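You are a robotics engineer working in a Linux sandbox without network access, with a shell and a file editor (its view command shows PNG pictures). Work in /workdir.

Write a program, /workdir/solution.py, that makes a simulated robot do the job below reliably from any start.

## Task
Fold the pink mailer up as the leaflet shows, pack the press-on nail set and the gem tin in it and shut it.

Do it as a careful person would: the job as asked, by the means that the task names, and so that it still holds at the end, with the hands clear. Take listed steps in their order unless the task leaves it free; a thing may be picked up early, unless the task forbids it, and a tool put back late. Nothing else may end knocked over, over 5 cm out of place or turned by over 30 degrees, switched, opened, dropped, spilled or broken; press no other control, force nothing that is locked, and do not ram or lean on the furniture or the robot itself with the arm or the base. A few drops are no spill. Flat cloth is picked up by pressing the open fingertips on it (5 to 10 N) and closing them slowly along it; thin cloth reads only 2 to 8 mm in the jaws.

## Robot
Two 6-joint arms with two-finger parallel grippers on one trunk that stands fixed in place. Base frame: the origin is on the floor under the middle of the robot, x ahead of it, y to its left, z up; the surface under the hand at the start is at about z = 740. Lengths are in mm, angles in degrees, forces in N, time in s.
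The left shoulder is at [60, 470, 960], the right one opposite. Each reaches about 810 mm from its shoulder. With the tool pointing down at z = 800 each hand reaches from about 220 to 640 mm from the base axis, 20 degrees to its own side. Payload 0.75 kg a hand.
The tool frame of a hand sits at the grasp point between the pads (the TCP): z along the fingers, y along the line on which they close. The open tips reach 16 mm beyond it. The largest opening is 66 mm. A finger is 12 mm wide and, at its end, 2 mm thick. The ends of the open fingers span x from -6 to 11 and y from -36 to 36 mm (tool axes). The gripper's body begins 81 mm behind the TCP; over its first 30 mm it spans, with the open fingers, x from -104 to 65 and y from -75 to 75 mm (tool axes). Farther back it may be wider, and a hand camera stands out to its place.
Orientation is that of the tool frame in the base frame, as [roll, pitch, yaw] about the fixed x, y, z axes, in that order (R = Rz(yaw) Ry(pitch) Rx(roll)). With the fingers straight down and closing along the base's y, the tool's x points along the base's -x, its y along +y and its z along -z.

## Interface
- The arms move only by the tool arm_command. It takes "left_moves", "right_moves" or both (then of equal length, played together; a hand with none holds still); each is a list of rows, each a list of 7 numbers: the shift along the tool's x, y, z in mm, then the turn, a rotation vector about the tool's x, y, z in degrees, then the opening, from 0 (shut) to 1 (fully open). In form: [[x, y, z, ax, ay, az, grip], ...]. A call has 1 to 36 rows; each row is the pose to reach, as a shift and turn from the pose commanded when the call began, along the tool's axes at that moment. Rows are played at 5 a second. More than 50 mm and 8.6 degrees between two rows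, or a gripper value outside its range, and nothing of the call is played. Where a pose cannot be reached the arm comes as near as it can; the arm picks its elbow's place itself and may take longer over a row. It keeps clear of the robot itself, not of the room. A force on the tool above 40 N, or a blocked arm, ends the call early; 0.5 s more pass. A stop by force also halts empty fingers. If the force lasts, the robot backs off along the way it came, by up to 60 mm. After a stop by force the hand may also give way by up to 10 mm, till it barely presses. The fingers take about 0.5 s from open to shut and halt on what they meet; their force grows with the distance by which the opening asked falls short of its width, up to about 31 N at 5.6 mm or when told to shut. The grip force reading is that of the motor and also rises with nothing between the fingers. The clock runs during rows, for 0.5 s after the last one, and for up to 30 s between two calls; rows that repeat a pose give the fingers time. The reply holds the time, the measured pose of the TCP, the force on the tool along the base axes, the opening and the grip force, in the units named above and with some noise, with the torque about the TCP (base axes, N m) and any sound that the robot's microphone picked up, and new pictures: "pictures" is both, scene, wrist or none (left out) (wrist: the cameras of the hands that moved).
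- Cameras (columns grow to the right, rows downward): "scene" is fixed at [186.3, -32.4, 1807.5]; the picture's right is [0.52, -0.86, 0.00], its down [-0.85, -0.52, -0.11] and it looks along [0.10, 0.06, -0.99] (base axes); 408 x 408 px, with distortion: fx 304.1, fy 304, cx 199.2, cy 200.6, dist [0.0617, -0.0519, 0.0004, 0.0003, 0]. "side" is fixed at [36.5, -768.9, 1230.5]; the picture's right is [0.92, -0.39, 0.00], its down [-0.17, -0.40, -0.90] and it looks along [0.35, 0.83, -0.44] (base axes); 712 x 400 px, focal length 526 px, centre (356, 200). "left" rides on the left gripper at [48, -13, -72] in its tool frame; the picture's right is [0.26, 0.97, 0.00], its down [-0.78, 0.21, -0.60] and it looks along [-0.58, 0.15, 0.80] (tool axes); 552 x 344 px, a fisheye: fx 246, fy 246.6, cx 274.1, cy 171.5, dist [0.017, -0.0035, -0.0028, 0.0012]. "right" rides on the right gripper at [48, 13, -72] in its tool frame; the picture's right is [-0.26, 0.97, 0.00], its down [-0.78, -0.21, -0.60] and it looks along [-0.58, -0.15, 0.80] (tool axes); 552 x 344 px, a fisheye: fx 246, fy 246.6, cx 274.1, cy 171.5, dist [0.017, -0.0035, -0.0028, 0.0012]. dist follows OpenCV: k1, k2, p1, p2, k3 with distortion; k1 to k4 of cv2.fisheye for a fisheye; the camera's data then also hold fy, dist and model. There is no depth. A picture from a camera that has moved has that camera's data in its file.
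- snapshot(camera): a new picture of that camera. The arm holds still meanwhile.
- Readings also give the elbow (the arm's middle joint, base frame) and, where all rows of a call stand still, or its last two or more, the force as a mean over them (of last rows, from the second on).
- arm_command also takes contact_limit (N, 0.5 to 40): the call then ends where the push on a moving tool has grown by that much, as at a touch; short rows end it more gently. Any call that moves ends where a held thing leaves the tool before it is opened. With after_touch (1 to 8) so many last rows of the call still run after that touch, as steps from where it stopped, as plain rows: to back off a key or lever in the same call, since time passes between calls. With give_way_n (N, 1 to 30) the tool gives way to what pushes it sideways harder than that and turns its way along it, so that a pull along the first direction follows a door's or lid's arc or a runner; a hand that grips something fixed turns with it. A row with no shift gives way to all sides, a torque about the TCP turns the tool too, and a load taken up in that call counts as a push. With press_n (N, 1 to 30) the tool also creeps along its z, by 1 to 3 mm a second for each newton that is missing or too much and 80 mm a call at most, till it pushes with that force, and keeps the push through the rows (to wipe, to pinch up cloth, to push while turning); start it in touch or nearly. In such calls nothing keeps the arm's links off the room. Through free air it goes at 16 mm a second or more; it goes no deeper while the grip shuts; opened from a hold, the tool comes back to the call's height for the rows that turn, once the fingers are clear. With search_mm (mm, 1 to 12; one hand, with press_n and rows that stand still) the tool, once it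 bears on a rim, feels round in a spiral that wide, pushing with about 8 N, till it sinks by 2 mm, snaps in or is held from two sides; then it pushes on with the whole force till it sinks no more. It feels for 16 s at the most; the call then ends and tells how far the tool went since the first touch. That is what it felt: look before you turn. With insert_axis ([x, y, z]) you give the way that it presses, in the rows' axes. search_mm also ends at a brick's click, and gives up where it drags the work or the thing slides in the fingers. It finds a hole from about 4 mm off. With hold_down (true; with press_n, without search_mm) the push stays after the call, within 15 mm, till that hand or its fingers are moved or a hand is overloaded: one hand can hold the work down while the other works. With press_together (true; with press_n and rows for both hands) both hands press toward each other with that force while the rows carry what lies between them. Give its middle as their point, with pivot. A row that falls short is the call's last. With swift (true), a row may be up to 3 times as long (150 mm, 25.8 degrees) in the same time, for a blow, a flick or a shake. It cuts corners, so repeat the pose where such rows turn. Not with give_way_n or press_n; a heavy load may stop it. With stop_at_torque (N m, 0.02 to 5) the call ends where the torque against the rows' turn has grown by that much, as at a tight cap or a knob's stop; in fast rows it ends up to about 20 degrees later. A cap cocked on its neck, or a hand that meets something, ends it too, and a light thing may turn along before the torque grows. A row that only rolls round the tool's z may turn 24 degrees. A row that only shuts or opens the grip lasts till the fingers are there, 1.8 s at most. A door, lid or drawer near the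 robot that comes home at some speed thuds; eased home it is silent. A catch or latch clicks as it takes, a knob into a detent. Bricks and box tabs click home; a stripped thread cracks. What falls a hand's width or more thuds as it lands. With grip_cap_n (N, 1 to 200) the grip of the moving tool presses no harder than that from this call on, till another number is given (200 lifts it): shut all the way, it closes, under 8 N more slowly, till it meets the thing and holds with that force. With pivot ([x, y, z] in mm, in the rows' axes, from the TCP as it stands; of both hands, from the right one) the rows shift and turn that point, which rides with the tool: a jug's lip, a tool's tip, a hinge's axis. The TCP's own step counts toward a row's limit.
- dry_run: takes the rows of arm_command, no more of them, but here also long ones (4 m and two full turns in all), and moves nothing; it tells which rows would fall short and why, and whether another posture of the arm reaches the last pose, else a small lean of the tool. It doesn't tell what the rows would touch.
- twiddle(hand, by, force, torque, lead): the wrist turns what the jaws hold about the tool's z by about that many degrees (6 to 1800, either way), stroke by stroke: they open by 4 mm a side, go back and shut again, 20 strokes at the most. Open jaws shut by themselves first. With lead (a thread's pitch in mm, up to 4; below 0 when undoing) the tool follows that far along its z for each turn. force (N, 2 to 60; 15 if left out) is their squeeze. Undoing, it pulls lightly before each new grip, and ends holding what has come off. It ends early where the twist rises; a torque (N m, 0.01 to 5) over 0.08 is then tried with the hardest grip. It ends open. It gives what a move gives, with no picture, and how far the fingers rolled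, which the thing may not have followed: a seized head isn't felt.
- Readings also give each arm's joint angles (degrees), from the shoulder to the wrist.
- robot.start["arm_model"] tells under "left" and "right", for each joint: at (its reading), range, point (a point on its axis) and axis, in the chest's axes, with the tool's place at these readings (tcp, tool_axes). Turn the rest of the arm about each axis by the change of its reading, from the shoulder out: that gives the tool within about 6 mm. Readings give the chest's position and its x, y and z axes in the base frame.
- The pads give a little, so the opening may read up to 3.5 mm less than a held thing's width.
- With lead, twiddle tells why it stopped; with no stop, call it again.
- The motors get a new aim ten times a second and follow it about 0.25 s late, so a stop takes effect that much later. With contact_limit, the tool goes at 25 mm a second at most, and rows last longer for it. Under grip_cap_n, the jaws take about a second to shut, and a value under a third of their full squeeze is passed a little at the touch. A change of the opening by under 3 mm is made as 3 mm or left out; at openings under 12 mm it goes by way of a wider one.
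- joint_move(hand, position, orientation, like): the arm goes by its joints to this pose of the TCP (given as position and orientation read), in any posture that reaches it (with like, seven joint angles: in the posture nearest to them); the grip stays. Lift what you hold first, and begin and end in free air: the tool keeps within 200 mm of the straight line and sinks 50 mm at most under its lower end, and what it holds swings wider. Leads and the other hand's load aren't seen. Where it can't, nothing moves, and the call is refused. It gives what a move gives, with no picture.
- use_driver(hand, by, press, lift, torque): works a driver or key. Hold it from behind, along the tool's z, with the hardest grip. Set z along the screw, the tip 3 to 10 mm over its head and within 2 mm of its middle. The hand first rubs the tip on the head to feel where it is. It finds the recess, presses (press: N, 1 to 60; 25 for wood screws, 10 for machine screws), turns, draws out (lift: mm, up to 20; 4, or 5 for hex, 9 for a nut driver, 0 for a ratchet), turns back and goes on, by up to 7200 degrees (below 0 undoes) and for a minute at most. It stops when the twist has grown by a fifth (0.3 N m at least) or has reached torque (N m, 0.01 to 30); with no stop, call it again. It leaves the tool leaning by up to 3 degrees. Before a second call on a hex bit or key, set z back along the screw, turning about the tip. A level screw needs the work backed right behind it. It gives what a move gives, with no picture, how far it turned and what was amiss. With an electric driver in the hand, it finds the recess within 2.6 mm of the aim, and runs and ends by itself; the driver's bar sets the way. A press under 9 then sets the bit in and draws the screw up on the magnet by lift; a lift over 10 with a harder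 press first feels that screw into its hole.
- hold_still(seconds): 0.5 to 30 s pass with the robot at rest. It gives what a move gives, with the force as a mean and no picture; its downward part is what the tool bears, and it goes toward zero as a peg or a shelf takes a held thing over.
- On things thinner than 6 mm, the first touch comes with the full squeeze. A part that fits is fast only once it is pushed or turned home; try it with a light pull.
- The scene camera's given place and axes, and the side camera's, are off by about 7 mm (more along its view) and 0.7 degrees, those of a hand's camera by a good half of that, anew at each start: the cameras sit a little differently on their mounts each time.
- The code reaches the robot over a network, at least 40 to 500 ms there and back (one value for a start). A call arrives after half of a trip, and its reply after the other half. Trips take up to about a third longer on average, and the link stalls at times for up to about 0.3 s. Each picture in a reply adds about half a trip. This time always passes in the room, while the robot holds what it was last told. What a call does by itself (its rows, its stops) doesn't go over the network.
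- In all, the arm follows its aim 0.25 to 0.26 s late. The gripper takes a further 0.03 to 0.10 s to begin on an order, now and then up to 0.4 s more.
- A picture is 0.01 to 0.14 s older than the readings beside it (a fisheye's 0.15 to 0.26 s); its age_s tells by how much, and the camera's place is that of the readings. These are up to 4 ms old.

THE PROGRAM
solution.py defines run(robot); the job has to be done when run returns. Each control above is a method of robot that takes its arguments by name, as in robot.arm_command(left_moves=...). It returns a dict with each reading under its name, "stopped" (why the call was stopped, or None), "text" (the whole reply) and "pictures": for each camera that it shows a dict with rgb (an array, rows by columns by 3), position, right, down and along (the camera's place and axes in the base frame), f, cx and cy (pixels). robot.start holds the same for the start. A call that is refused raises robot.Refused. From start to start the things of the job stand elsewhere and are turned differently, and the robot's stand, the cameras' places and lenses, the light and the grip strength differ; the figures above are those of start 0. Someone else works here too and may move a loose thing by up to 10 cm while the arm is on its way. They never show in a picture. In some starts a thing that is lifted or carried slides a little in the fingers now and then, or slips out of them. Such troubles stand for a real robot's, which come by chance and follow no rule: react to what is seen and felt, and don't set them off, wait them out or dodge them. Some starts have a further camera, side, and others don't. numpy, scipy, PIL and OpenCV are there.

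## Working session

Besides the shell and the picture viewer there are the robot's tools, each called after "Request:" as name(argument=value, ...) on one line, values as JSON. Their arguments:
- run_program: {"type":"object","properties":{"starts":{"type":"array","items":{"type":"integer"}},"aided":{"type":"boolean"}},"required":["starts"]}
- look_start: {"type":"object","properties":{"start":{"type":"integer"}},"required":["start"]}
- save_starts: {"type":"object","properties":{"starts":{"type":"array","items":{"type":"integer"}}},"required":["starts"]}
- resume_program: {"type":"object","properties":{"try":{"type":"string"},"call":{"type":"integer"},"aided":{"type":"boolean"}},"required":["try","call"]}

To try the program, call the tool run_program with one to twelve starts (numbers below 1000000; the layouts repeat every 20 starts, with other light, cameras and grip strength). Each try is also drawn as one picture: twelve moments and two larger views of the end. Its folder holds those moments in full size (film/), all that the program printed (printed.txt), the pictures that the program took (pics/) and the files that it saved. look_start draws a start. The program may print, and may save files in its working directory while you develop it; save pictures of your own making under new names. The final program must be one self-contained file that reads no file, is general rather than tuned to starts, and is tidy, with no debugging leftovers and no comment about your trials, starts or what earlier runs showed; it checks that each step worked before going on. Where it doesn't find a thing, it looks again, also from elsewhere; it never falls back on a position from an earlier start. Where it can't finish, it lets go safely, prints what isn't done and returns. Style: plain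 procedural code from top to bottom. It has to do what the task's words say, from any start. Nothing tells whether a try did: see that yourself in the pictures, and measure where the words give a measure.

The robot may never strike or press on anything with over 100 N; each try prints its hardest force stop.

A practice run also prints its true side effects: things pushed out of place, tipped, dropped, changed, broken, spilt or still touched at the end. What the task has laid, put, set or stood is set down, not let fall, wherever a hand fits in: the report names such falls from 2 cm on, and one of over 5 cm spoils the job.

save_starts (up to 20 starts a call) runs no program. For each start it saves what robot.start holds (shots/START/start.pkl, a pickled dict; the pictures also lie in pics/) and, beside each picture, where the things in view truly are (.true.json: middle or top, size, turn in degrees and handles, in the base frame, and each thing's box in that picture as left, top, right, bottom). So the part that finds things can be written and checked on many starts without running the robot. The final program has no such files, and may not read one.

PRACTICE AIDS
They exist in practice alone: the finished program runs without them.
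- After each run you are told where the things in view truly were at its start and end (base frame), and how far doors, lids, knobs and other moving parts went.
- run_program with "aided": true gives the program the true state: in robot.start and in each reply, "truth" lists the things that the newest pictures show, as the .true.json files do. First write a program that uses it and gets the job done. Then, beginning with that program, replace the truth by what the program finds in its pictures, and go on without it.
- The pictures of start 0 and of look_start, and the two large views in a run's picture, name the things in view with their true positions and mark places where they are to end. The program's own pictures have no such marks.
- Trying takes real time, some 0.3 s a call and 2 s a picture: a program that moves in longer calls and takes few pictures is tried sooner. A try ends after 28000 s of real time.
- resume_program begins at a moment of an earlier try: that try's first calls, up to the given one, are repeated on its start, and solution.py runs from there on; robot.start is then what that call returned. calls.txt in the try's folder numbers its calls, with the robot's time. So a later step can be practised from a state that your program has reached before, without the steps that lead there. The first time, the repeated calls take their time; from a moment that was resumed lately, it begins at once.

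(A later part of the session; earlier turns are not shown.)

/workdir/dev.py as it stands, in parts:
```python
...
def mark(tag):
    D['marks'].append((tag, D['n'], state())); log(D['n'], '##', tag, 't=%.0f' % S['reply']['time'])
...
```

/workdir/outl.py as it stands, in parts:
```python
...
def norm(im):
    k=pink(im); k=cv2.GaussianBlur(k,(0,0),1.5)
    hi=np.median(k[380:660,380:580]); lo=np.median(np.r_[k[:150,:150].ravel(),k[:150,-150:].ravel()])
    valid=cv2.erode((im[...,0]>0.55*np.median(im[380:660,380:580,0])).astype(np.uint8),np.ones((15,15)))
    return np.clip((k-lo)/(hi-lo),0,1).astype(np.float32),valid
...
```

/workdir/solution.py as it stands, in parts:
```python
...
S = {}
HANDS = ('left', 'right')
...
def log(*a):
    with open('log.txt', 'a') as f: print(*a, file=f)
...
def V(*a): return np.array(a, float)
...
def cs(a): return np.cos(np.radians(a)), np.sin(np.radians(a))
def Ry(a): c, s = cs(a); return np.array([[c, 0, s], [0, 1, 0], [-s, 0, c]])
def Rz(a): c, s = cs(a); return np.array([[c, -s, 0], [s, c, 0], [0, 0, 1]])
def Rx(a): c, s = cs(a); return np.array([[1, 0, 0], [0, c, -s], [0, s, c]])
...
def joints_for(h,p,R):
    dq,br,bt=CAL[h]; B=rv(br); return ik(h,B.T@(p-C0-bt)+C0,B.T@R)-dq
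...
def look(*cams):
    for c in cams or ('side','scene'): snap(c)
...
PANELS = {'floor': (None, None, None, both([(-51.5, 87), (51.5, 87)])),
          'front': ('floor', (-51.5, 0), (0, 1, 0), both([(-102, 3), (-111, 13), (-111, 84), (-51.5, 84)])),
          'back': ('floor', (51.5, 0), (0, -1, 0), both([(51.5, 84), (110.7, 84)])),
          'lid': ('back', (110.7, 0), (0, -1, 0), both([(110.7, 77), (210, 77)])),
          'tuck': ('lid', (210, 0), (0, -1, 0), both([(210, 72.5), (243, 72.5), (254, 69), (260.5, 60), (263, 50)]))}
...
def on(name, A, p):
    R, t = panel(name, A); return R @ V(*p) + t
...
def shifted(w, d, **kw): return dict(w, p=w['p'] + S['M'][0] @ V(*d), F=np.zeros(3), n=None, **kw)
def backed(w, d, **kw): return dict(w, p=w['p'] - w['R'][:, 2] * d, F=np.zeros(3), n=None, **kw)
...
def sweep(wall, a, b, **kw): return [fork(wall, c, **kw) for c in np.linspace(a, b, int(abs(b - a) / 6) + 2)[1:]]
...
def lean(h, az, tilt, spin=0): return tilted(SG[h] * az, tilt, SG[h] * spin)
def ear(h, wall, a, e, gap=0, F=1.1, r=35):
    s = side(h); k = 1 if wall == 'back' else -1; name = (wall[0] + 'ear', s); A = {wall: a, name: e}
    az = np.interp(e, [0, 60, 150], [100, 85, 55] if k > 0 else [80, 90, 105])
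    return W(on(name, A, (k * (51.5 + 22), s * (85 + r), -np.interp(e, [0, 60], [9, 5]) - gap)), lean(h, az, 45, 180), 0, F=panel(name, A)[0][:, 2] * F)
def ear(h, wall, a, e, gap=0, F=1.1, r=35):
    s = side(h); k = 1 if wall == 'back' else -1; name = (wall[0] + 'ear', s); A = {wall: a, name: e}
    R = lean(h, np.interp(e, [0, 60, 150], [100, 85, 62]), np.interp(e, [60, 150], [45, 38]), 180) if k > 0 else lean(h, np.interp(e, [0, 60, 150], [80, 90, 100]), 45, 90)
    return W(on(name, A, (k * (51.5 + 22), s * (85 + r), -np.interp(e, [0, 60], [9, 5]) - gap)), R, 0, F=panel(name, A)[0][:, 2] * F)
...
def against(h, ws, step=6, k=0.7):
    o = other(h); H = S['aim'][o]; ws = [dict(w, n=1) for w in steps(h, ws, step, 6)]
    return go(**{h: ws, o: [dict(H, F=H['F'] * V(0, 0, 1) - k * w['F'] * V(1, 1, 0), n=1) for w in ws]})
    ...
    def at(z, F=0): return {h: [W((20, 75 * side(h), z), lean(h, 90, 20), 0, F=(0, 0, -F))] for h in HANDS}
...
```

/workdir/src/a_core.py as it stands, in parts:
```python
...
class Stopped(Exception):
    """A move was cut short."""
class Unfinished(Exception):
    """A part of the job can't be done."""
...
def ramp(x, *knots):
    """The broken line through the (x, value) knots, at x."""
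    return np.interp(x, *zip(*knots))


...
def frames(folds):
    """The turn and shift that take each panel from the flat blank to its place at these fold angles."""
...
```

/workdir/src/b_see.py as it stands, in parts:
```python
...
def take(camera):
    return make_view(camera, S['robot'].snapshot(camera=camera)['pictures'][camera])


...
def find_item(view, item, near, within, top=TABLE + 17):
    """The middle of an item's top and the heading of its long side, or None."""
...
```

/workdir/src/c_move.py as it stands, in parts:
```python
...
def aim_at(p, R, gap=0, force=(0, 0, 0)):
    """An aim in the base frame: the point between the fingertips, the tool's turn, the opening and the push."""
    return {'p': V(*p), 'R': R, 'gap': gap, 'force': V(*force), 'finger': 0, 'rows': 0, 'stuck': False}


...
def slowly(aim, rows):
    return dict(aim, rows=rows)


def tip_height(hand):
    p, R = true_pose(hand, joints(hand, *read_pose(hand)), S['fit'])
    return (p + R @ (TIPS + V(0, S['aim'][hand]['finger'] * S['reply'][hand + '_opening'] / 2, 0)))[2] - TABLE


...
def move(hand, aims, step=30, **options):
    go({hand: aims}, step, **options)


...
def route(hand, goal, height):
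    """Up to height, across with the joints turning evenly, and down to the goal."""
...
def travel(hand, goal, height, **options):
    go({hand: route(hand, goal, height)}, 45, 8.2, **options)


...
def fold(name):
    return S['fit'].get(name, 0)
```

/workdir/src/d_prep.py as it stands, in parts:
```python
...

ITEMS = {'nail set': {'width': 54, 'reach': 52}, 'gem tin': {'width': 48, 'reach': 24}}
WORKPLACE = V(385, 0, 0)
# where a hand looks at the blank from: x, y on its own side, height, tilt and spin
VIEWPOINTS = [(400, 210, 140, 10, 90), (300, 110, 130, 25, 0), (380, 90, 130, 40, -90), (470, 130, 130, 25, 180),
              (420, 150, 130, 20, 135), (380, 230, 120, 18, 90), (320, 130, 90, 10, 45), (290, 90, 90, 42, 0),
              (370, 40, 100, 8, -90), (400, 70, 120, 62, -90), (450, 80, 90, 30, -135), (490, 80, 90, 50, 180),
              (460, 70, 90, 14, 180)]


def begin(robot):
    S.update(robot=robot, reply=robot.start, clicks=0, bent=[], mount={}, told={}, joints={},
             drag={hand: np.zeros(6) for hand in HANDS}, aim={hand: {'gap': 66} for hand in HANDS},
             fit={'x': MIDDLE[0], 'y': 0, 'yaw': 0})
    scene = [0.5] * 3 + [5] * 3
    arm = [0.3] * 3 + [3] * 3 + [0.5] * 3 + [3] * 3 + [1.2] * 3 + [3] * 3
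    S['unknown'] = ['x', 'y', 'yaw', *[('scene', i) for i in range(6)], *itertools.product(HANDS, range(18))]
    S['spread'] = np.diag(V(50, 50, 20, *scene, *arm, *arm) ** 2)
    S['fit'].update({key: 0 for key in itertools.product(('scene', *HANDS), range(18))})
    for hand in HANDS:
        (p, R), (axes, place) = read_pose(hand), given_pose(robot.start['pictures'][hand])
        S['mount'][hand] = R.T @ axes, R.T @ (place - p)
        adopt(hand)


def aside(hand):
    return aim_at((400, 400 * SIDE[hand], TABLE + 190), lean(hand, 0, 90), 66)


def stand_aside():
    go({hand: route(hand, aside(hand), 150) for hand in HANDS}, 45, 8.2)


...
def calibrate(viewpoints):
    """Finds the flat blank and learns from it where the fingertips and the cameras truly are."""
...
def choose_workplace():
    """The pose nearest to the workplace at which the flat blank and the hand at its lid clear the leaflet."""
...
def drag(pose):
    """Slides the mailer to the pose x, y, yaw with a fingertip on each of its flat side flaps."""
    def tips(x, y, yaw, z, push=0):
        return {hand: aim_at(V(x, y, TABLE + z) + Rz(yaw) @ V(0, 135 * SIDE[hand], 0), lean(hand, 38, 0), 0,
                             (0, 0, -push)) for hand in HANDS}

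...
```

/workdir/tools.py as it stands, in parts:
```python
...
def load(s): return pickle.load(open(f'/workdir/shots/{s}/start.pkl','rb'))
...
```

```bash
cd /workdir/src && python - <<'E'
import re
s=open('d_prep.py').read()
a=s.index('# where a hand looks'); b=s.index('def begin')
s=s[:a]+'''# where a hand looks at the blank from: x, y on its own side, height, tilt and spin
FIRST_VIEWS = [(400, 210, 140, 10, 90), (420, 150, 130, 20, 135), (460, 110, 130, 25, 160), (300, 110, 130, 25, 0),
               (380, 90, 130, 40, -90)]
CLOSE_VIEWS = [(380, 230, 120, 18, 90), (460, 70, 90, 14, 180), (470, 90, 100, 45, 140), (290, 90, 90, 42, 0),
               (320, 130, 90, 10, 45), (400, 70, 120, 62, -90), (370, 40, 100, 8, -90), (480, 80, 90, 50, -165)]


'''+s[b:]
s=s.replace("Rz(yaw) @ V(0, 135 * SIDE[hand], 0)","Rz(yaw) @ V(-15, 170 * SIDE[hand], 0)")
s=s.replace("ITEMS = {'nail set': {'width': 54, 'reach': 52}, 'gem tin': {'width': 48, 'reach': 24}}\n","")
open('d_prep.py','w').write(s)
E
cat > e_items.py <<'E'
# ---------------------------------------------------------------- the nail set and the gem tin

WIDTH = {'nail set': 54, 'gem tin': 48}
RADIUS = {'nail set': 52, 'gem tin': 24}
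AHEAD = {'nail set': 5, 'gem tin': 1}       # how far beyond an item's middle the fingertips take it


def spot(item):
    """Looks for an item on the table, from the scene camera first and then from the hands."""
    stand_aside()
    found = find_item(take('scene'), item, MIDDLE, 560)
    for y, hand in itertools.product((400, 470, 320, 220), HANDS):
        if found:
            break
        travel(hand, dict(aside(hand), p=V(350, y * SIDE[hand], TABLE + 160)), 150)
        found = find_item(take(hand), item, (350, (y - 100) * SIDE[hand]), 260)
    if not found:
        raise Unfinished(f'the {item} is not to be seen')
    return found


def in_mailer(place):
    return (place - (fold('x'), fold('y'))) @ Rz(fold('yaw'))[:2, :2]


def grip_aim(hand, item, place, heading):
    """The grip across an item that the arm reaches with ease, clear of the robot's stand."""
    options = []
    for yaw in heading + np.arange(0, 360, 180 if item == 'nail set' else 15):
        aim = aim_at(V(*place, TABLE + 5) + Rz(yaw) @ V(AHEAD[item], 0, 0), Rz(yaw) @ Ry(-15) @ lean(hand, 0, 180), 66)
        q = joints_for(hand, aim)
        housing = (aim['p'] + aim['R'] @ V(-108, 0, -125))[0] - 22
        strain = max(0, 190 - housing) + max(0, abs(q[5]) - 160) + max(0, q[2] - 145) + max(0, 25 - q[4])
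        options.append((100 * strain + q[5], aim))
    return min(options, key=lambda option: option[0])[1]


def holds(hand, item):
    return abs(S['reply'][hand + '_opening'] + 1 - WIDTH[item]) < 4


def close_on(hand, aim):
    move(hand, [slowly(dict(aim, gap=0), 1), slowly(dict(aim, gap=0), 5)], grip_cap_n=10)


def pick_up(hand, item, found):
    """Takes an item from the table, looking at it again from right above."""
    for _ in range(2 * TRIES):
        aim = grip_aim(hand, item, *found)
        nearby = np.linalg.norm(aim['p'] - S['aim'][hand]['p']) < 120
        travel(hand, shifted(aim, z=45), 50 if nearby else 130)
        again = find_item(take(hand), item, found[0], 150)
        moved = not again or np.linalg.norm(again[0] - found[0]) > 12 or abs((again[1] - found[1] + 90) % 180 - 90) > 12
        found = again or spot(item)
        if moved:
            continue
        aim = grip_aim(hand, item, *found)
        move(hand, route(hand, shifted(aim, z=25), 25) + [aim], 12)
        if tip_height(hand) < 12:
            close_on(hand, aim)
            if holds(hand, item):
                return
        move(hand, [slowly(aim, 3), shifted(aim, z=45)], 15, grip_cap_n=200)
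    raise Unfinished(f'the {item} cannot be picked up')


def let_go(hand):
    aim = dict(S['aim'][hand], gap=66)
    move(hand, [slowly(aim, 4), shifted(aim, z=60)], 20, grip_cap_n=200)


def make_room(item):
    """Sets an item aside if it lies where the flaps and the hands need the table."""
    for _ in range(TRIES):
        place, heading = spot(item)
        hand = 'left' if place[1] > 0 else 'right'
        if abs(place[1]) - RADIUS[item] > 255:
            return
        pick_up(hand, item, (place, heading))
        aim = S['aim'][hand]
        goal = dict(aim, p=V(np.clip(aim['p'][0], 310, 380), SIDE[hand] * (290 + RADIUS[item]), aim['p'][2]))
        try:
            move(hand, [shifted(aim, z=12), shifted(goal, z=12), goal], 15, carrying=True)
        except Stopped:
            pass
        let_go(hand)
    raise Unfinished(f'the {item} cannot be moved out of the way')


def in_box(hand, x, y, z, gap=0):
    """The grip on an item over the floor, leaning clear of the lid and the side wall; z is its lowest edge."""
    roll = Rx(10 * SIDE[hand])
    return at(V(x, y, z + 7.7) + roll @ V(0, 0, 5), roll @ Ry(-15) @ lean(hand, 0, 180), gap)


def put_in(hand, item, y):
    """Carries the held item over the side wall and sets it on the floor, the nail set against the back wall."""
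    s = SIDE[hand]
    move(hand, [shifted(S['aim'][hand], z=20)], 15, carrying=True)
    travel(hand, in_box(hand, -10, 250 * s, 15), 25, carrying=True)
    look(OTHER[hand])
    move(hand, [in_box(hand, -10, 190 * s, 78), in_box(hand, -5, y, 78), in_box(hand, 6, y, 78)], carrying=True)
    seen = find_item(take(hand), item, S['aim'][hand]['p'], 70, TABLE + tip_height(hand) + 12)
    if not seen or not holds(hand, item):
        raise Stopped('the item slipped')
    x = 6 + np.clip(1 - in_mailer(seen[0])[0], -8, 8)
    snug = x + (7 if item == 'nail set' else 0)
    move(hand, [in_box(hand, x, y, 76), in_box(hand, x, y, 4), in_box(hand, snug, y, 2), in_box(hand, snug, y, -1)], 10,
         carrying=True)
    gap = WIDTH[item] + 7
    move(hand, [slowly(in_box(hand, snug, y, -1, gap), 4), in_box(hand, snug - 2, y, 15, gap),
                in_box(hand, 4, y, 80, gap), in_box(hand, -5, y, 85, 66)], 15, grip_cap_n=200)


def pack(item):
    found = spot(item)
    hand = 'left' if found[0][1] > 0 else 'right'
    S['bay'] = -S['bay'] if 'bay' in S else SIDE[hand]
    hand = 'left' if S['bay'] > 0 else 'right'
    pick_up(hand, item, found)
    put_in(hand, item, 35 * S['bay'])
    seen = find_item(take(hand), item, (fold('x'), fold('y')), 110, TABLE + 20)
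    move(hand, [shifted(S['aim'][hand], -10, 190 * SIDE[hand], 20)])
    look(*HANDS)
    S['packed'] = seen and in_mailer(seen[0])


E
cat > f_fold.py <<'E'
# ---------------------------------------------------------------- holding the mailer down

def hold(hand, aim, push, height=110):
    travel(hand, shifted(aim, z=22), height)
    move(hand, [aim, dict(aim, force=V(0, 0, -push))], 10)


def release(hand, out=0, up=60):
    aim = S['aim'][hand]
    move(hand, [slowly(shifted(aim), 4), shifted(aim, z=15), shifted(aim, 0, out * SIDE[hand], up)], 20)


def hold_card(hand, x, y, R, push):
    hold(hand, at((x, y * SIDE[hand], 4), R), push)


def hold_flap(hand):
    hold_card(hand, -22, 136, lean(hand, 42, 0), 22)


def over_wall(hand, tilt):
    return Ry(-10) @ lean(hand, tilt, 180)


def on_wall(hand, z, gap):
    """Both fingers laid across the top of the side wall, or of its ears."""
    R = lean(hand, 61, 82, 82)
    return at(V(0, 85 * SIDE[hand], z) - R @ V(9.3, 0, -15), R, gap)


def catch_edge(hand, edge, push, lift, attempt, height):
    """Sets a fingertip on the table beside an edge, presses its pad on the edge and starts it upward."""
    out = 7 + 2 * attempt
    travel(hand, edge(0, out=out, up=14), height)
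    move(hand, [edge(0, out=out, up=-3)], 4)
    level = tip_height(hand) - 1
    against(hand, [dict(edge(0, push=push, up=level - 2), rows=6, stuck=True),
                   slowly(edge(0, push=push, up=level + 4, lift=lift), 9)], 6, 0.5)
    return level


# ---------------------------------------------------------------- the front and the back wall

def lever_up(hand, attempt):
    """Lifts the blank by its front edge about the back crease."""
    def edge(angle, out=0, push=0, up=0, lift=0):
        p = V(51.5, 30 * SIDE[hand], 1.5 + up) + Ry(angle) @ V(-162.5 - out, 0, -0.5)
        return at(p, Ry(-9) @ lean(hand, 0, -90), 66, Ry(angle) @ V(push, 0, lift), (-1, 0, 0))

    push = 10 + attempt
    level = catch_edge(hand, edge, push, 1.5, attempt, 60)
    against(hand, [edge(angle, 0, push, level, 1.5) for angle in [*range(3, 30, 2), *range(32, 54, 3)]], 9, 0.5)
    against(hand, [edge(44, 0, 4), edge(36, 0, 2), edge(28), edge(22, 20), edge(28, 25)], 12, 0.5)


def behind_lid(hand, back, front=0, off=0, push=0, reach=170):
    """Shut fingers behind the lid, reach from the back crease; front turns it all about the front crease."""
    total = front + back
    depth = ramp(total, (10, 24), (50, 16), (90, 10), (120, 5), (135, 1)) + off
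    p, normal = on('back', {'back': back}, (51.5 + reach, SIDE[hand] * ramp(total, (100, 58), (130, 50)), -depth))
    crease = PANELS['front'][1]
    R = lean(hand, ramp(total, (20, 57), (60, 62), (100, 62), (135, 30)), 90, ramp(total, (50, 90), (120, 102)))
    return at(crease + Ry(-front) @ (p - crease), R, 0, Ry(-front) @ normal * push)


def get_behind_lid(hand):
    aim = behind_lid(hand, fold('back') + 0.6 * fold('lid') - 0.07 * fold('back'), off=4)
    travel(hand, shifted(aim, y=85 * SIDE[hand]), 100)
    move(hand, [aim], 15)


def leave_lid(hand, aims):
    move(hand, aims + [shifted(aims[-1], y=100 * SIDE[hand])], 25)


def behind_front(hand, angle, push=0, force=0, out=0):
    """The near fingertip's pad behind the front wall."""
    back = ramp(angle, (50, 12), (140, 10))
    R, t = frames({'front': angle})['front']
    edge = R @ V(-111, SIDE[hand] * ramp(angle, (50, 30), (110, 45)), 0) + t
    down = Ry(-back) @ V(0, 0, -1) if angle < 90 - back else R[:, 0]
    return at(edge + down * ramp(angle, (30, 7.5), (60, 13.5), (150, 13.5), (158, 11.5)) - V(out, 0, 0),
              Ry(-back) @ lean(hand, ramp(angle, (40, 0), (110, 22)), -90), ramp(angle, (110, 66), (140, 40)),
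              R @ V(push, 0, force), (-1, 0, 0))


def push_front(hand, top):
    """Bends the front wall to top and lets it spring back."""
    first = max(10, fold('front') - 4)
    travel(hand, behind_front(hand, first, out=14), 110)
    forces = (10, 1), (14, 3), (140, 3.5), (146, 4), (152, 8), (164, 10)
    aims = [behind_front(hand, angle, ramp(angle, (25, 6), (55, 0)), ramp(angle, *forces) if top > 120 else 1)
            for angle in sweep(first, top, 4)]
    against(hand, [slowly(aims[0], 5), *aims[1:]], 6, 0.5)
    last = behind_front(hand, 76, out=12)
    against(hand, [behind_front(hand, angle) for angle in sweep(top - 12, 80, 10)] + [last, shifted(last, z=50)], 15, 0.5)


def overbend_back(hand, top):
    """Bends the back wall over the floor, the fingers moving down the lid toward the crease."""
    def push(angle):
        reach = ramp(angle, (110, 170), (120, 160), (128, 120), (134, 85), (138, 68), (146, 64))
        aim = behind_lid(hand, angle, push=max(160 / reach, ramp(angle, (138, 0), (146, 9), (153, 12), (160, 13))),
                         reach=reach)
        return dict(aim, force=aim['force'] - Rz(fold('yaw')) @ V(2 * (angle > 140), 0, 0))

    get_behind_lid(hand)
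    move(hand, [push(angle) for angle in [*sweep(fold('back'), 110, 7), 120, 128, 134, 138]], 17)
    move(hand, [push(angle) for angle in (146, 153, top, top)], 6)
    leave_lid(hand, [behind_lid(hand, angle, reach=reach) for angle, reach in
                     ((150, 64), (138, 68), (128, 120), (118, 160), (100, 170), (75, 170))])


def start_creases(lid_hand):
    """Bends both cross creases a little, so that a finger gets under the lid and under the front wall."""
    front_hand = OTHER[lid_hand]
    for attempt in attempts(lambda: fold('back') > 10, 'the back crease does not bend'):
        hold_card(lid_hand, 78, 30, lean(lid_hand, 28, 0), 22)
        look(front_hand)
        lever_up(front_hand, attempt)
        release(lid_hand, 60)
        look(*HANDS, back=16, front=0)
    for attempt in attempts(lambda: fold('front') > 8, 'the front crease does not bend'):
        hold_card(front_hand, -78, 30, lean(front_hand, 25, 165), 20)
        look(lid_hand)
        back, top = fold('back'), 58 + 6 * attempt
        get_behind_lid(lid_hand)
        move(lid_hand, [behind_lid(lid_hand, back, angle, push=1) for angle in sweep(4, top, 4)], 20)
        leave_lid(lid_hand, [behind_lid(lid_hand, back, angle) for angle in sweep(top - 8, 6, 8)])
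        release(front_hand, 60)
        look(*HANDS, back=18, front=14)


def raise_front(hand):
    hold_card(OTHER[hand], 15, 32, lean(OTHER[hand], 30, 0), 22)
    look(hand)
    for attempt in attempts(lambda: fold('front') > 82, 'the front wall does not stay up'):
        push_front(hand, 164 + 2 * attempt)
        look(hand, front=90, left_front_ear=-38, right_front_ear=-38)
    release(OTHER[hand], 60, 100)


def raise_back(hand):
    holder = OTHER[hand]
    hold_card(holder, -8, 30, Ry(-8) @ lean(holder, 22, 180), 20)
    look(hand)
    for _ in attempts(lambda: fold('back') > 33, 'the back wall does not rise'):
        get_behind_lid(hand)
        move(hand, [behind_lid(hand, angle, push=1) for angle in sweep(fold('back'), 106, 6)], 20)
        leave_lid(hand, [behind_lid(hand, angle) for angle in sweep(96, 36, 8)])
        look(hand, back=44, lid=3)
    release(holder, 0, 100)
    hold_flap(holder)
    look(hand)
    for attempt in attempts(lambda: fold('back') > 82, 'the back wall does not stay up'):
        overbend_back(hand, 160 + 3 * attempt)
        look(hand, back=92, front=82, left_back_ear=-32, right_back_ear=-32)
    release(holder, 60)


def stand_upright(hand):
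    """Nudges the front and the back wall to where they stand square."""
    for attempt in attempts(lambda: fold('back') > 86, 'the back wall does not stand square'):
        if attempt < 2:
            get_behind_lid(hand)
            move(hand, [behind_lid(hand, angle, push=0.5) for angle in sweep(fold('back'), 104 + 5 * attempt, 5)], 20)
            leave_lid(hand, [behind_lid(hand, angle) for angle in (96, 88, 80)])
        look(hand, back=91)
    for attempt in attempts(lambda: fold('front') > 86, 'the front wall does not stand square'):
        push_front(hand, 96 + 5 * attempt)
        look(hand, front=92)


# ---------------------------------------------------------------- the ears and the side walls

def behind_ear(hand, wall, angle, off=0, push=1.1):
    """Shut fingers on the outside of an ear."""
    bends = -40, -15, 0, 30, 60, 90, 120, 165
    if wall == 'back':
        R = lean(hand, 57, 180, ramp(angle, (0, 100), (60, 86), (165, 72)))
        x, y, depth = 79.5, ramp(angle, (0, 111), (60, 122)), np.interp(angle, bends, (46, 22, 13, 7, 5, 3, 4, 5))
    else:
        R = lean(hand, ramp(angle, (-40, 48), (0, 55)), 180, ramp(angle, (0, 102), (60, 96), (120, 95), (165, 106)))
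        x, y = -79.5, ramp(angle, (-40, 119), (0, 113), (60, 122))
        depth = np.interp(angle, bends, (38, 23, 17, 8, 6, 3, 5, 5))
    name = f'{hand} {wall} ear'
    p, normal = on(name, {wall: fold(wall), name: angle}, (x, y * SIDE[hand], -depth - off))
    return at(p, R, 0, normal * push)


def fold_ears(hand):
    hold_flap(OTHER[hand])
    look(hand)
    for wall in ('back', 'front'):
        name = f'{hand} {wall} ear'
        for _ in attempts(lambda: fold(name) > 65, f'the {name} does not stay in'):
            first = max(-40, fold(name) - 3)
            start = behind_ear(hand, wall, first, 8, 0)
            travel(hand, backed(start, 45), 90)
            move(hand, [start], 15)
            move(hand, [behind_ear(hand, wall, angle) for angle in sweep(first, 165, 9)])
            aims = [behind_ear(hand, wall, angle, push=0) for angle in range(155, 70, -15)]
            move(hand, aims + [backed(aims[-1], 60)])
            look(hand, **{name: 89, wall: 78})


def lift_flap(hand, attempt):
    """Picks a side flap off the table and bends it up, so that it stays raised."""
    s = SIDE[hand]

    def edge(angle, out=0, push=0, up=0, lift=0, deep=0, gap=66):
        c, n = cs(angle)
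        p = (ramp(angle, (40, -24), (80, -12)), s * (88.3 + (123.7 + out) * c - 0.16 * deep), 1 + (123.7 + out) * n + up - deep)
        return at(p, Ry(-ramp(angle, (30, 0), (70, 10))) @ lean(hand, 9, 180), gap,
                  V(0, -s * c, -n) * push + V(0, -s * n, c) * lift, (0, s, 0))

    push = 8 + attempt
    level = catch_edge(hand, edge, push, 1, attempt, 90)
    against(hand, [edge(angle, 0, push, level, 1) for angle in range(4, 43, 3)], 9, 0.5)
    against(hand, [edge(36, 0, 3), edge(28), edge(20, 6), edge(13, 10, deep=16, gap=50)], 12, 0.5)
    against(hand, [edge(angle, lift=1.2, deep=16, gap=50) for angle in range(13, 86, 6)], 15, 0.5)
    move(hand, [edge(angle, deep=16, gap=50) for angle in (75, 60, 45, 32)]
         + [edge(32, 10, gap=50), edge(32, 10, deep=-70, gap=50)])


def roll_over(hand):
    """Stands the raised flap up, folds it over the ears and pinches its inner wall against the outer one."""
    s = SIDE[hand]
    outer, top, inner = (f'{hand} {name}' for name in ('outer wall', 'wall top', 'inner wall'))

    def behind(angle, push=1, out=0):
        c, n = cs(angle)
        p = V(-2, s * (88.3 + 124 * c), 124 * n) + Rx(-12 * s) @ V(0, s * (13 + out), -24)
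        return at(p, over_wall(hand, 12), 0, V(0, -s * n, c) * push)

    def upon(bend):
        folds = {outer: 91, top: min(bend, 88), inner: max(0, bend - 88)}
        p, normal = on(inner, folds, (-2, s * 190.1, -ramp(bend, (0, 7), (40, 3), (90, 1), (130, 0))))
        gap = bend * 50 / 60 if bend < 60 else min(66, 90 - s * p[1] + ramp(bend, (90, 10), (130, 4)))
        return at(p, over_wall(hand, ramp(bend, (0, 12), (60, 5), (110, 5), (170, 0))), gap, 1.5 * normal, (0, -s, 0))

    def pinch(y, z, gap):
        return at((2, s * y, z), over_wall(hand, 0), gap, finger=(0, -s, 0))

    first = min(45, fold(outer))
    travel(hand, behind(first, 0, 10), 135)
    move(hand, [behind(angle) for angle in sweep(first, 90, 9)])
    move(hand, [upon(bend) for bend in (10, 20, 30, 40, 50, 60, 75, 90, 100, 110, 120)]
         + [pinch(48, 35, 45), pinch(52, 9, 39)], 10)
    move(hand, [slowly(pinch(90 - gap, 10, gap), 2) for gap in (32, 25, 18, 12, 7, 7)])
    move(hand, [slowly(pinch(72, 10, 28), 4), pinch(72, 90, 28), pinch(190, 110, 28)])


def fold_side(hand, other_done):
    """Makes one double side wall and presses its tab home."""
    holder = OTHER[hand]
    outer, top, inner = (f'{hand} {name}' for name in ('outer wall', 'wall top', 'inner wall'))
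    hold_card(holder, 0, 28, over_wall(holder, 17), 20)
    look(hand)
    for attempt in attempts(lambda: fold(outer) > 25, f'the {hand} flap does not rise'):
        lift_flap(hand, attempt)
        look(hand, **{outer: 40, top: 5})
    release(holder, 0, 130)
    look(hand)
    hold(holder, *((on_wall(holder, 61.5, 40), 10) if other_done else (on_wall(holder, 57, 62), 7)), 120)
    look(hand)
    for _ in attempts(lambda: fold(top) + fold(inner) > 150, f'the {hand} wall does not stay folded'):
        roll_over(hand)
        look(hand, **{outer: 90, top: 88, inner: 90})
    for attempt in attempts(lambda: S['clicks'] > other_done, f'the {hand} tab does not click home'):
        hold(hand, on_wall(hand, 61.5, 40), 12 + 4 * attempt, 120)
        release(hand, 60, 50)
    release(holder, 60, 50)
    look(*HANDS, **{outer: 90, top: 92, inner: 87})


# ---------------------------------------------------------------- the lid

def flank_on(name, folds, point, overhang, R, off):
    """Where the near fingertip is when its finger lies behind a panel that reaches overhang up the finger."""
    p, normal = on(name, folds, (*point, 0))
    which = -np.sign(R[0, 1])
    depth = max(normal @ R @ V(x, y, -up) for up in (0, overhang) for y in (0, which * (4 + 0.375 * up))
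                for x in (-5 - 0.49 * up, 5 + 0.29 * up))
    return p - normal * (depth + off), normal


def bend_against_lid(hand, bend, top, away):
    """Folds a flap of the lid to top, closing the fingers on it and the lid, and lets it spring back."""
    start = bend(0, off=8)
    travel(hand, backed(start, away), 120)
    move(hand, [start], 15)
    against(hand, [bend(angle, True) for angle in [*sweep(0, top, 11), top]], 10, 0.95)
    last = bend(0.5 * top, off=12)
    against(hand, [bend(angle) for angle in sweep(top - 18, 0.53 * top, 18)] + [last, backed(last, away + 10)], 20, 0.95)


def fold_tuck(hand):
    holder = OTHER[hand]

    def bend(angle, pushing=False, off=0):
        back = ramp(angle, (0, 5), (30, 26), (60, 38), (90, 34), (135, 12))
        reach = ramp(angle, (40, 35), (90, 40))
        R = Ry(-back) @ lean(hand, ramp(angle, (0, 36), (50, 15), (90, 15), (135, 30)), 90)
        p, normal = flank_on('tuck', dict(UPRIGHT, tuck=angle), (210 + reach, -22 * SIDE[hand]), (53 - reach) * 1.25, R, off)
        p[0] -= pushing * ramp(angle, (0, 0), (20, 6), (60, 6), (100, 0))
        gap = np.clip((55 - p[0]) / cs(back)[0], 0, 66) * ramp(angle, (30, 0), (70, 1))
        return at(p, R, gap, pushing * normal * ramp(angle, (0, 1), (10, 5), (110, 5), (130, 2)), (-1, 0, 0))

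    pinch = at((51.5, 48 * SIDE[holder], 124), lean(holder, 72, -90), 40)
    travel(holder, backed(pinch, 110), 120)
    move(holder, [pinch, slowly(dict(pinch, gap=0), 5)], 15)
    look(hand)
    for attempt in attempts(lambda: fold('tuck') > 62, 'the tuck flap does not stay folded'):
        bend_against_lid(hand, bend, 135 + 4 * attempt, 50)
        move(hand, [shifted(S['aim'][hand], y=190 * SIDE[hand])])
        look(hand, tuck=74, lid=0)
    move(holder, [slowly(pinch, 3), backed(pinch, 140)], 20)
    look(*HANDS)


def fold_wing(hand):
    holder, name = OTHER[hand], hand + ' wing'

    def bend(angle, pushing=False, off=0):
        heading = ramp(angle, (0, 88), (30, 68), (60, 60), (90, 64), (130, 84))
        reach = ramp(angle, (40, 31), (120, 37))
        R = lean(hand, 58, -90, heading)
        p, normal = flank_on(name, {**UPRIGHT, name: angle}, (155.7, SIDE[hand] * (77 + reach)), (50 - reach) * 1.15, R, off)
        p[0] -= pushing * ramp(angle, (0, 0), (20, 5), (60, 4), (100, 0))
        gap = np.clip((55 - p[0]) / cs(heading)[1], 0, 66) * ramp(angle, (30, 0), (70, 1))
        return at(p, R, gap, pushing * normal * ramp(angle, (0, 1), (10, 3), (110, 3), (130, 0)), (-1, 0, 0))

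    R = lean(holder, 58, -90)
    rest = at(V(-14, 87 * SIDE[holder], 61.5) - R @ V(-10.9, 0, -12), R, 44)
    travel(holder, shifted(rest, 0, 80 * SIDE[holder], 25), 90)
    hold(holder, rest, 18, 0)
    look(hand)
    for attempt in attempts(lambda: fold(name) > 78, f'the {name} does not stay folded'):
        bend_against_lid(hand, bend, 158 + 3 * attempt, 80)
        look(hand, **{name: 86, 'lid': 0})
    release(holder, 100, 40)
    look(*HANDS)


def shut(hand):
    """Takes the lid's front edge between the fingertips, leads the tuck flap in and presses the lid down."""
    holder = OTHER[hand]

    def lead(lid, tuck, off=0, wider=0, push=0):
        folds = dict(UPRIGHT, lid=lid, tuck=tuck)
        back = Ry(-ramp(lid, (0, 10), (66, 28)))
        across, down, along = back[:, 0], -back[:, 2], frames(folds)['lid'][0][:, 0]
        near, edge = on('tuck', folds, (239, 0, -1 - off))[0], on('lid', folds, (210, 0, 0))[0]
        far = edge + along * ((near - edge) @ down) / (along @ down)
        gap = max((far - near) @ across, (edge - near) @ across) + off
        return at(near + across * gap, back @ lean(hand, ramp(lid, (0, 25), (40, 12)), 90), min(66, gap + wider),
                  (0, 0, -push), (1, 0, 0))

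    def press(lid, push):
        p, normal = on('lid', dict(UPRIGHT, lid=lid), (186.7, 0, -1))
        return at(p, Ry(-28) @ lean(hand, 12, 90), 66, normal * push, (1, 0, 0))

    hold(holder, at((-5, 87.5 * SIDE[holder], 63), lean(holder, 40, 0)), 15, 90)
    look(hand)
    start = lead(0, fold('tuck'), off=8)
    travel(hand, backed(start, 45), 200)
    move(hand, [start], 15)
    move(hand, [lead(lid, tuck, push=ramp(lid, (0, 2), (5, 5), (20, 1))) for lid, tuck in
                ((0, 80), (5, 92), (12, 104), (18, 110), (25, 113), (35, 113), (45, 113), (53, 113), (60, 112), (66, 110))], 8)
    move(hand, [slowly(lead(66, 110, wider=40, push=1), 4), press(70, 1.5), press(76, 1.5), press(82, 1.5),
                press(90, 3), slowly(press(91, 10), 4)], 7)
    release(hand, 60)
    release(holder, 60)
    look(*HANDS, lid=90, tuck=90, left_wing=90, right_wing=90)


E
cat > g_run.py <<'E'
# ---------------------------------------------------------------- the job

def attempts(done, complaint):
    """Counts the attempts at a step till done() holds."""
    for attempt in range(TRIES):
        if done():
            return
        yield attempt
    if not done():
        raise Unfinished(complaint)


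E
cd .. && python - <<'E'
from tools import *
for j in load(0)['arm_model']['right']['joints'] if 'joints' in load(0)['arm_model']['right'] else []: print(j['at'],j['range'])
E
cat > x1.py <<'E'
def main(robot):
    begin(robot); D['verbose']=0
    calibrate(FIRST_VIEWS); mark('cal1')
    hand, pose = choose_workplace(); log(hand, pose)
    for item in ('nail set','gem tin'):
        make_room(item); t=[t for k,t in D['T'].items() if item in k][0]; log(item,t['centre'],t['yaw'])
    look(*HANDS); mark('room')
    drag(pose); mark('dragged')
    calibrate(CLOSE_VIEWS); look(*HANDS); mark('cal2')
E
./mk x1.py && python -c "exec(open('solution.py').read())"
```

```text
(no output)
```

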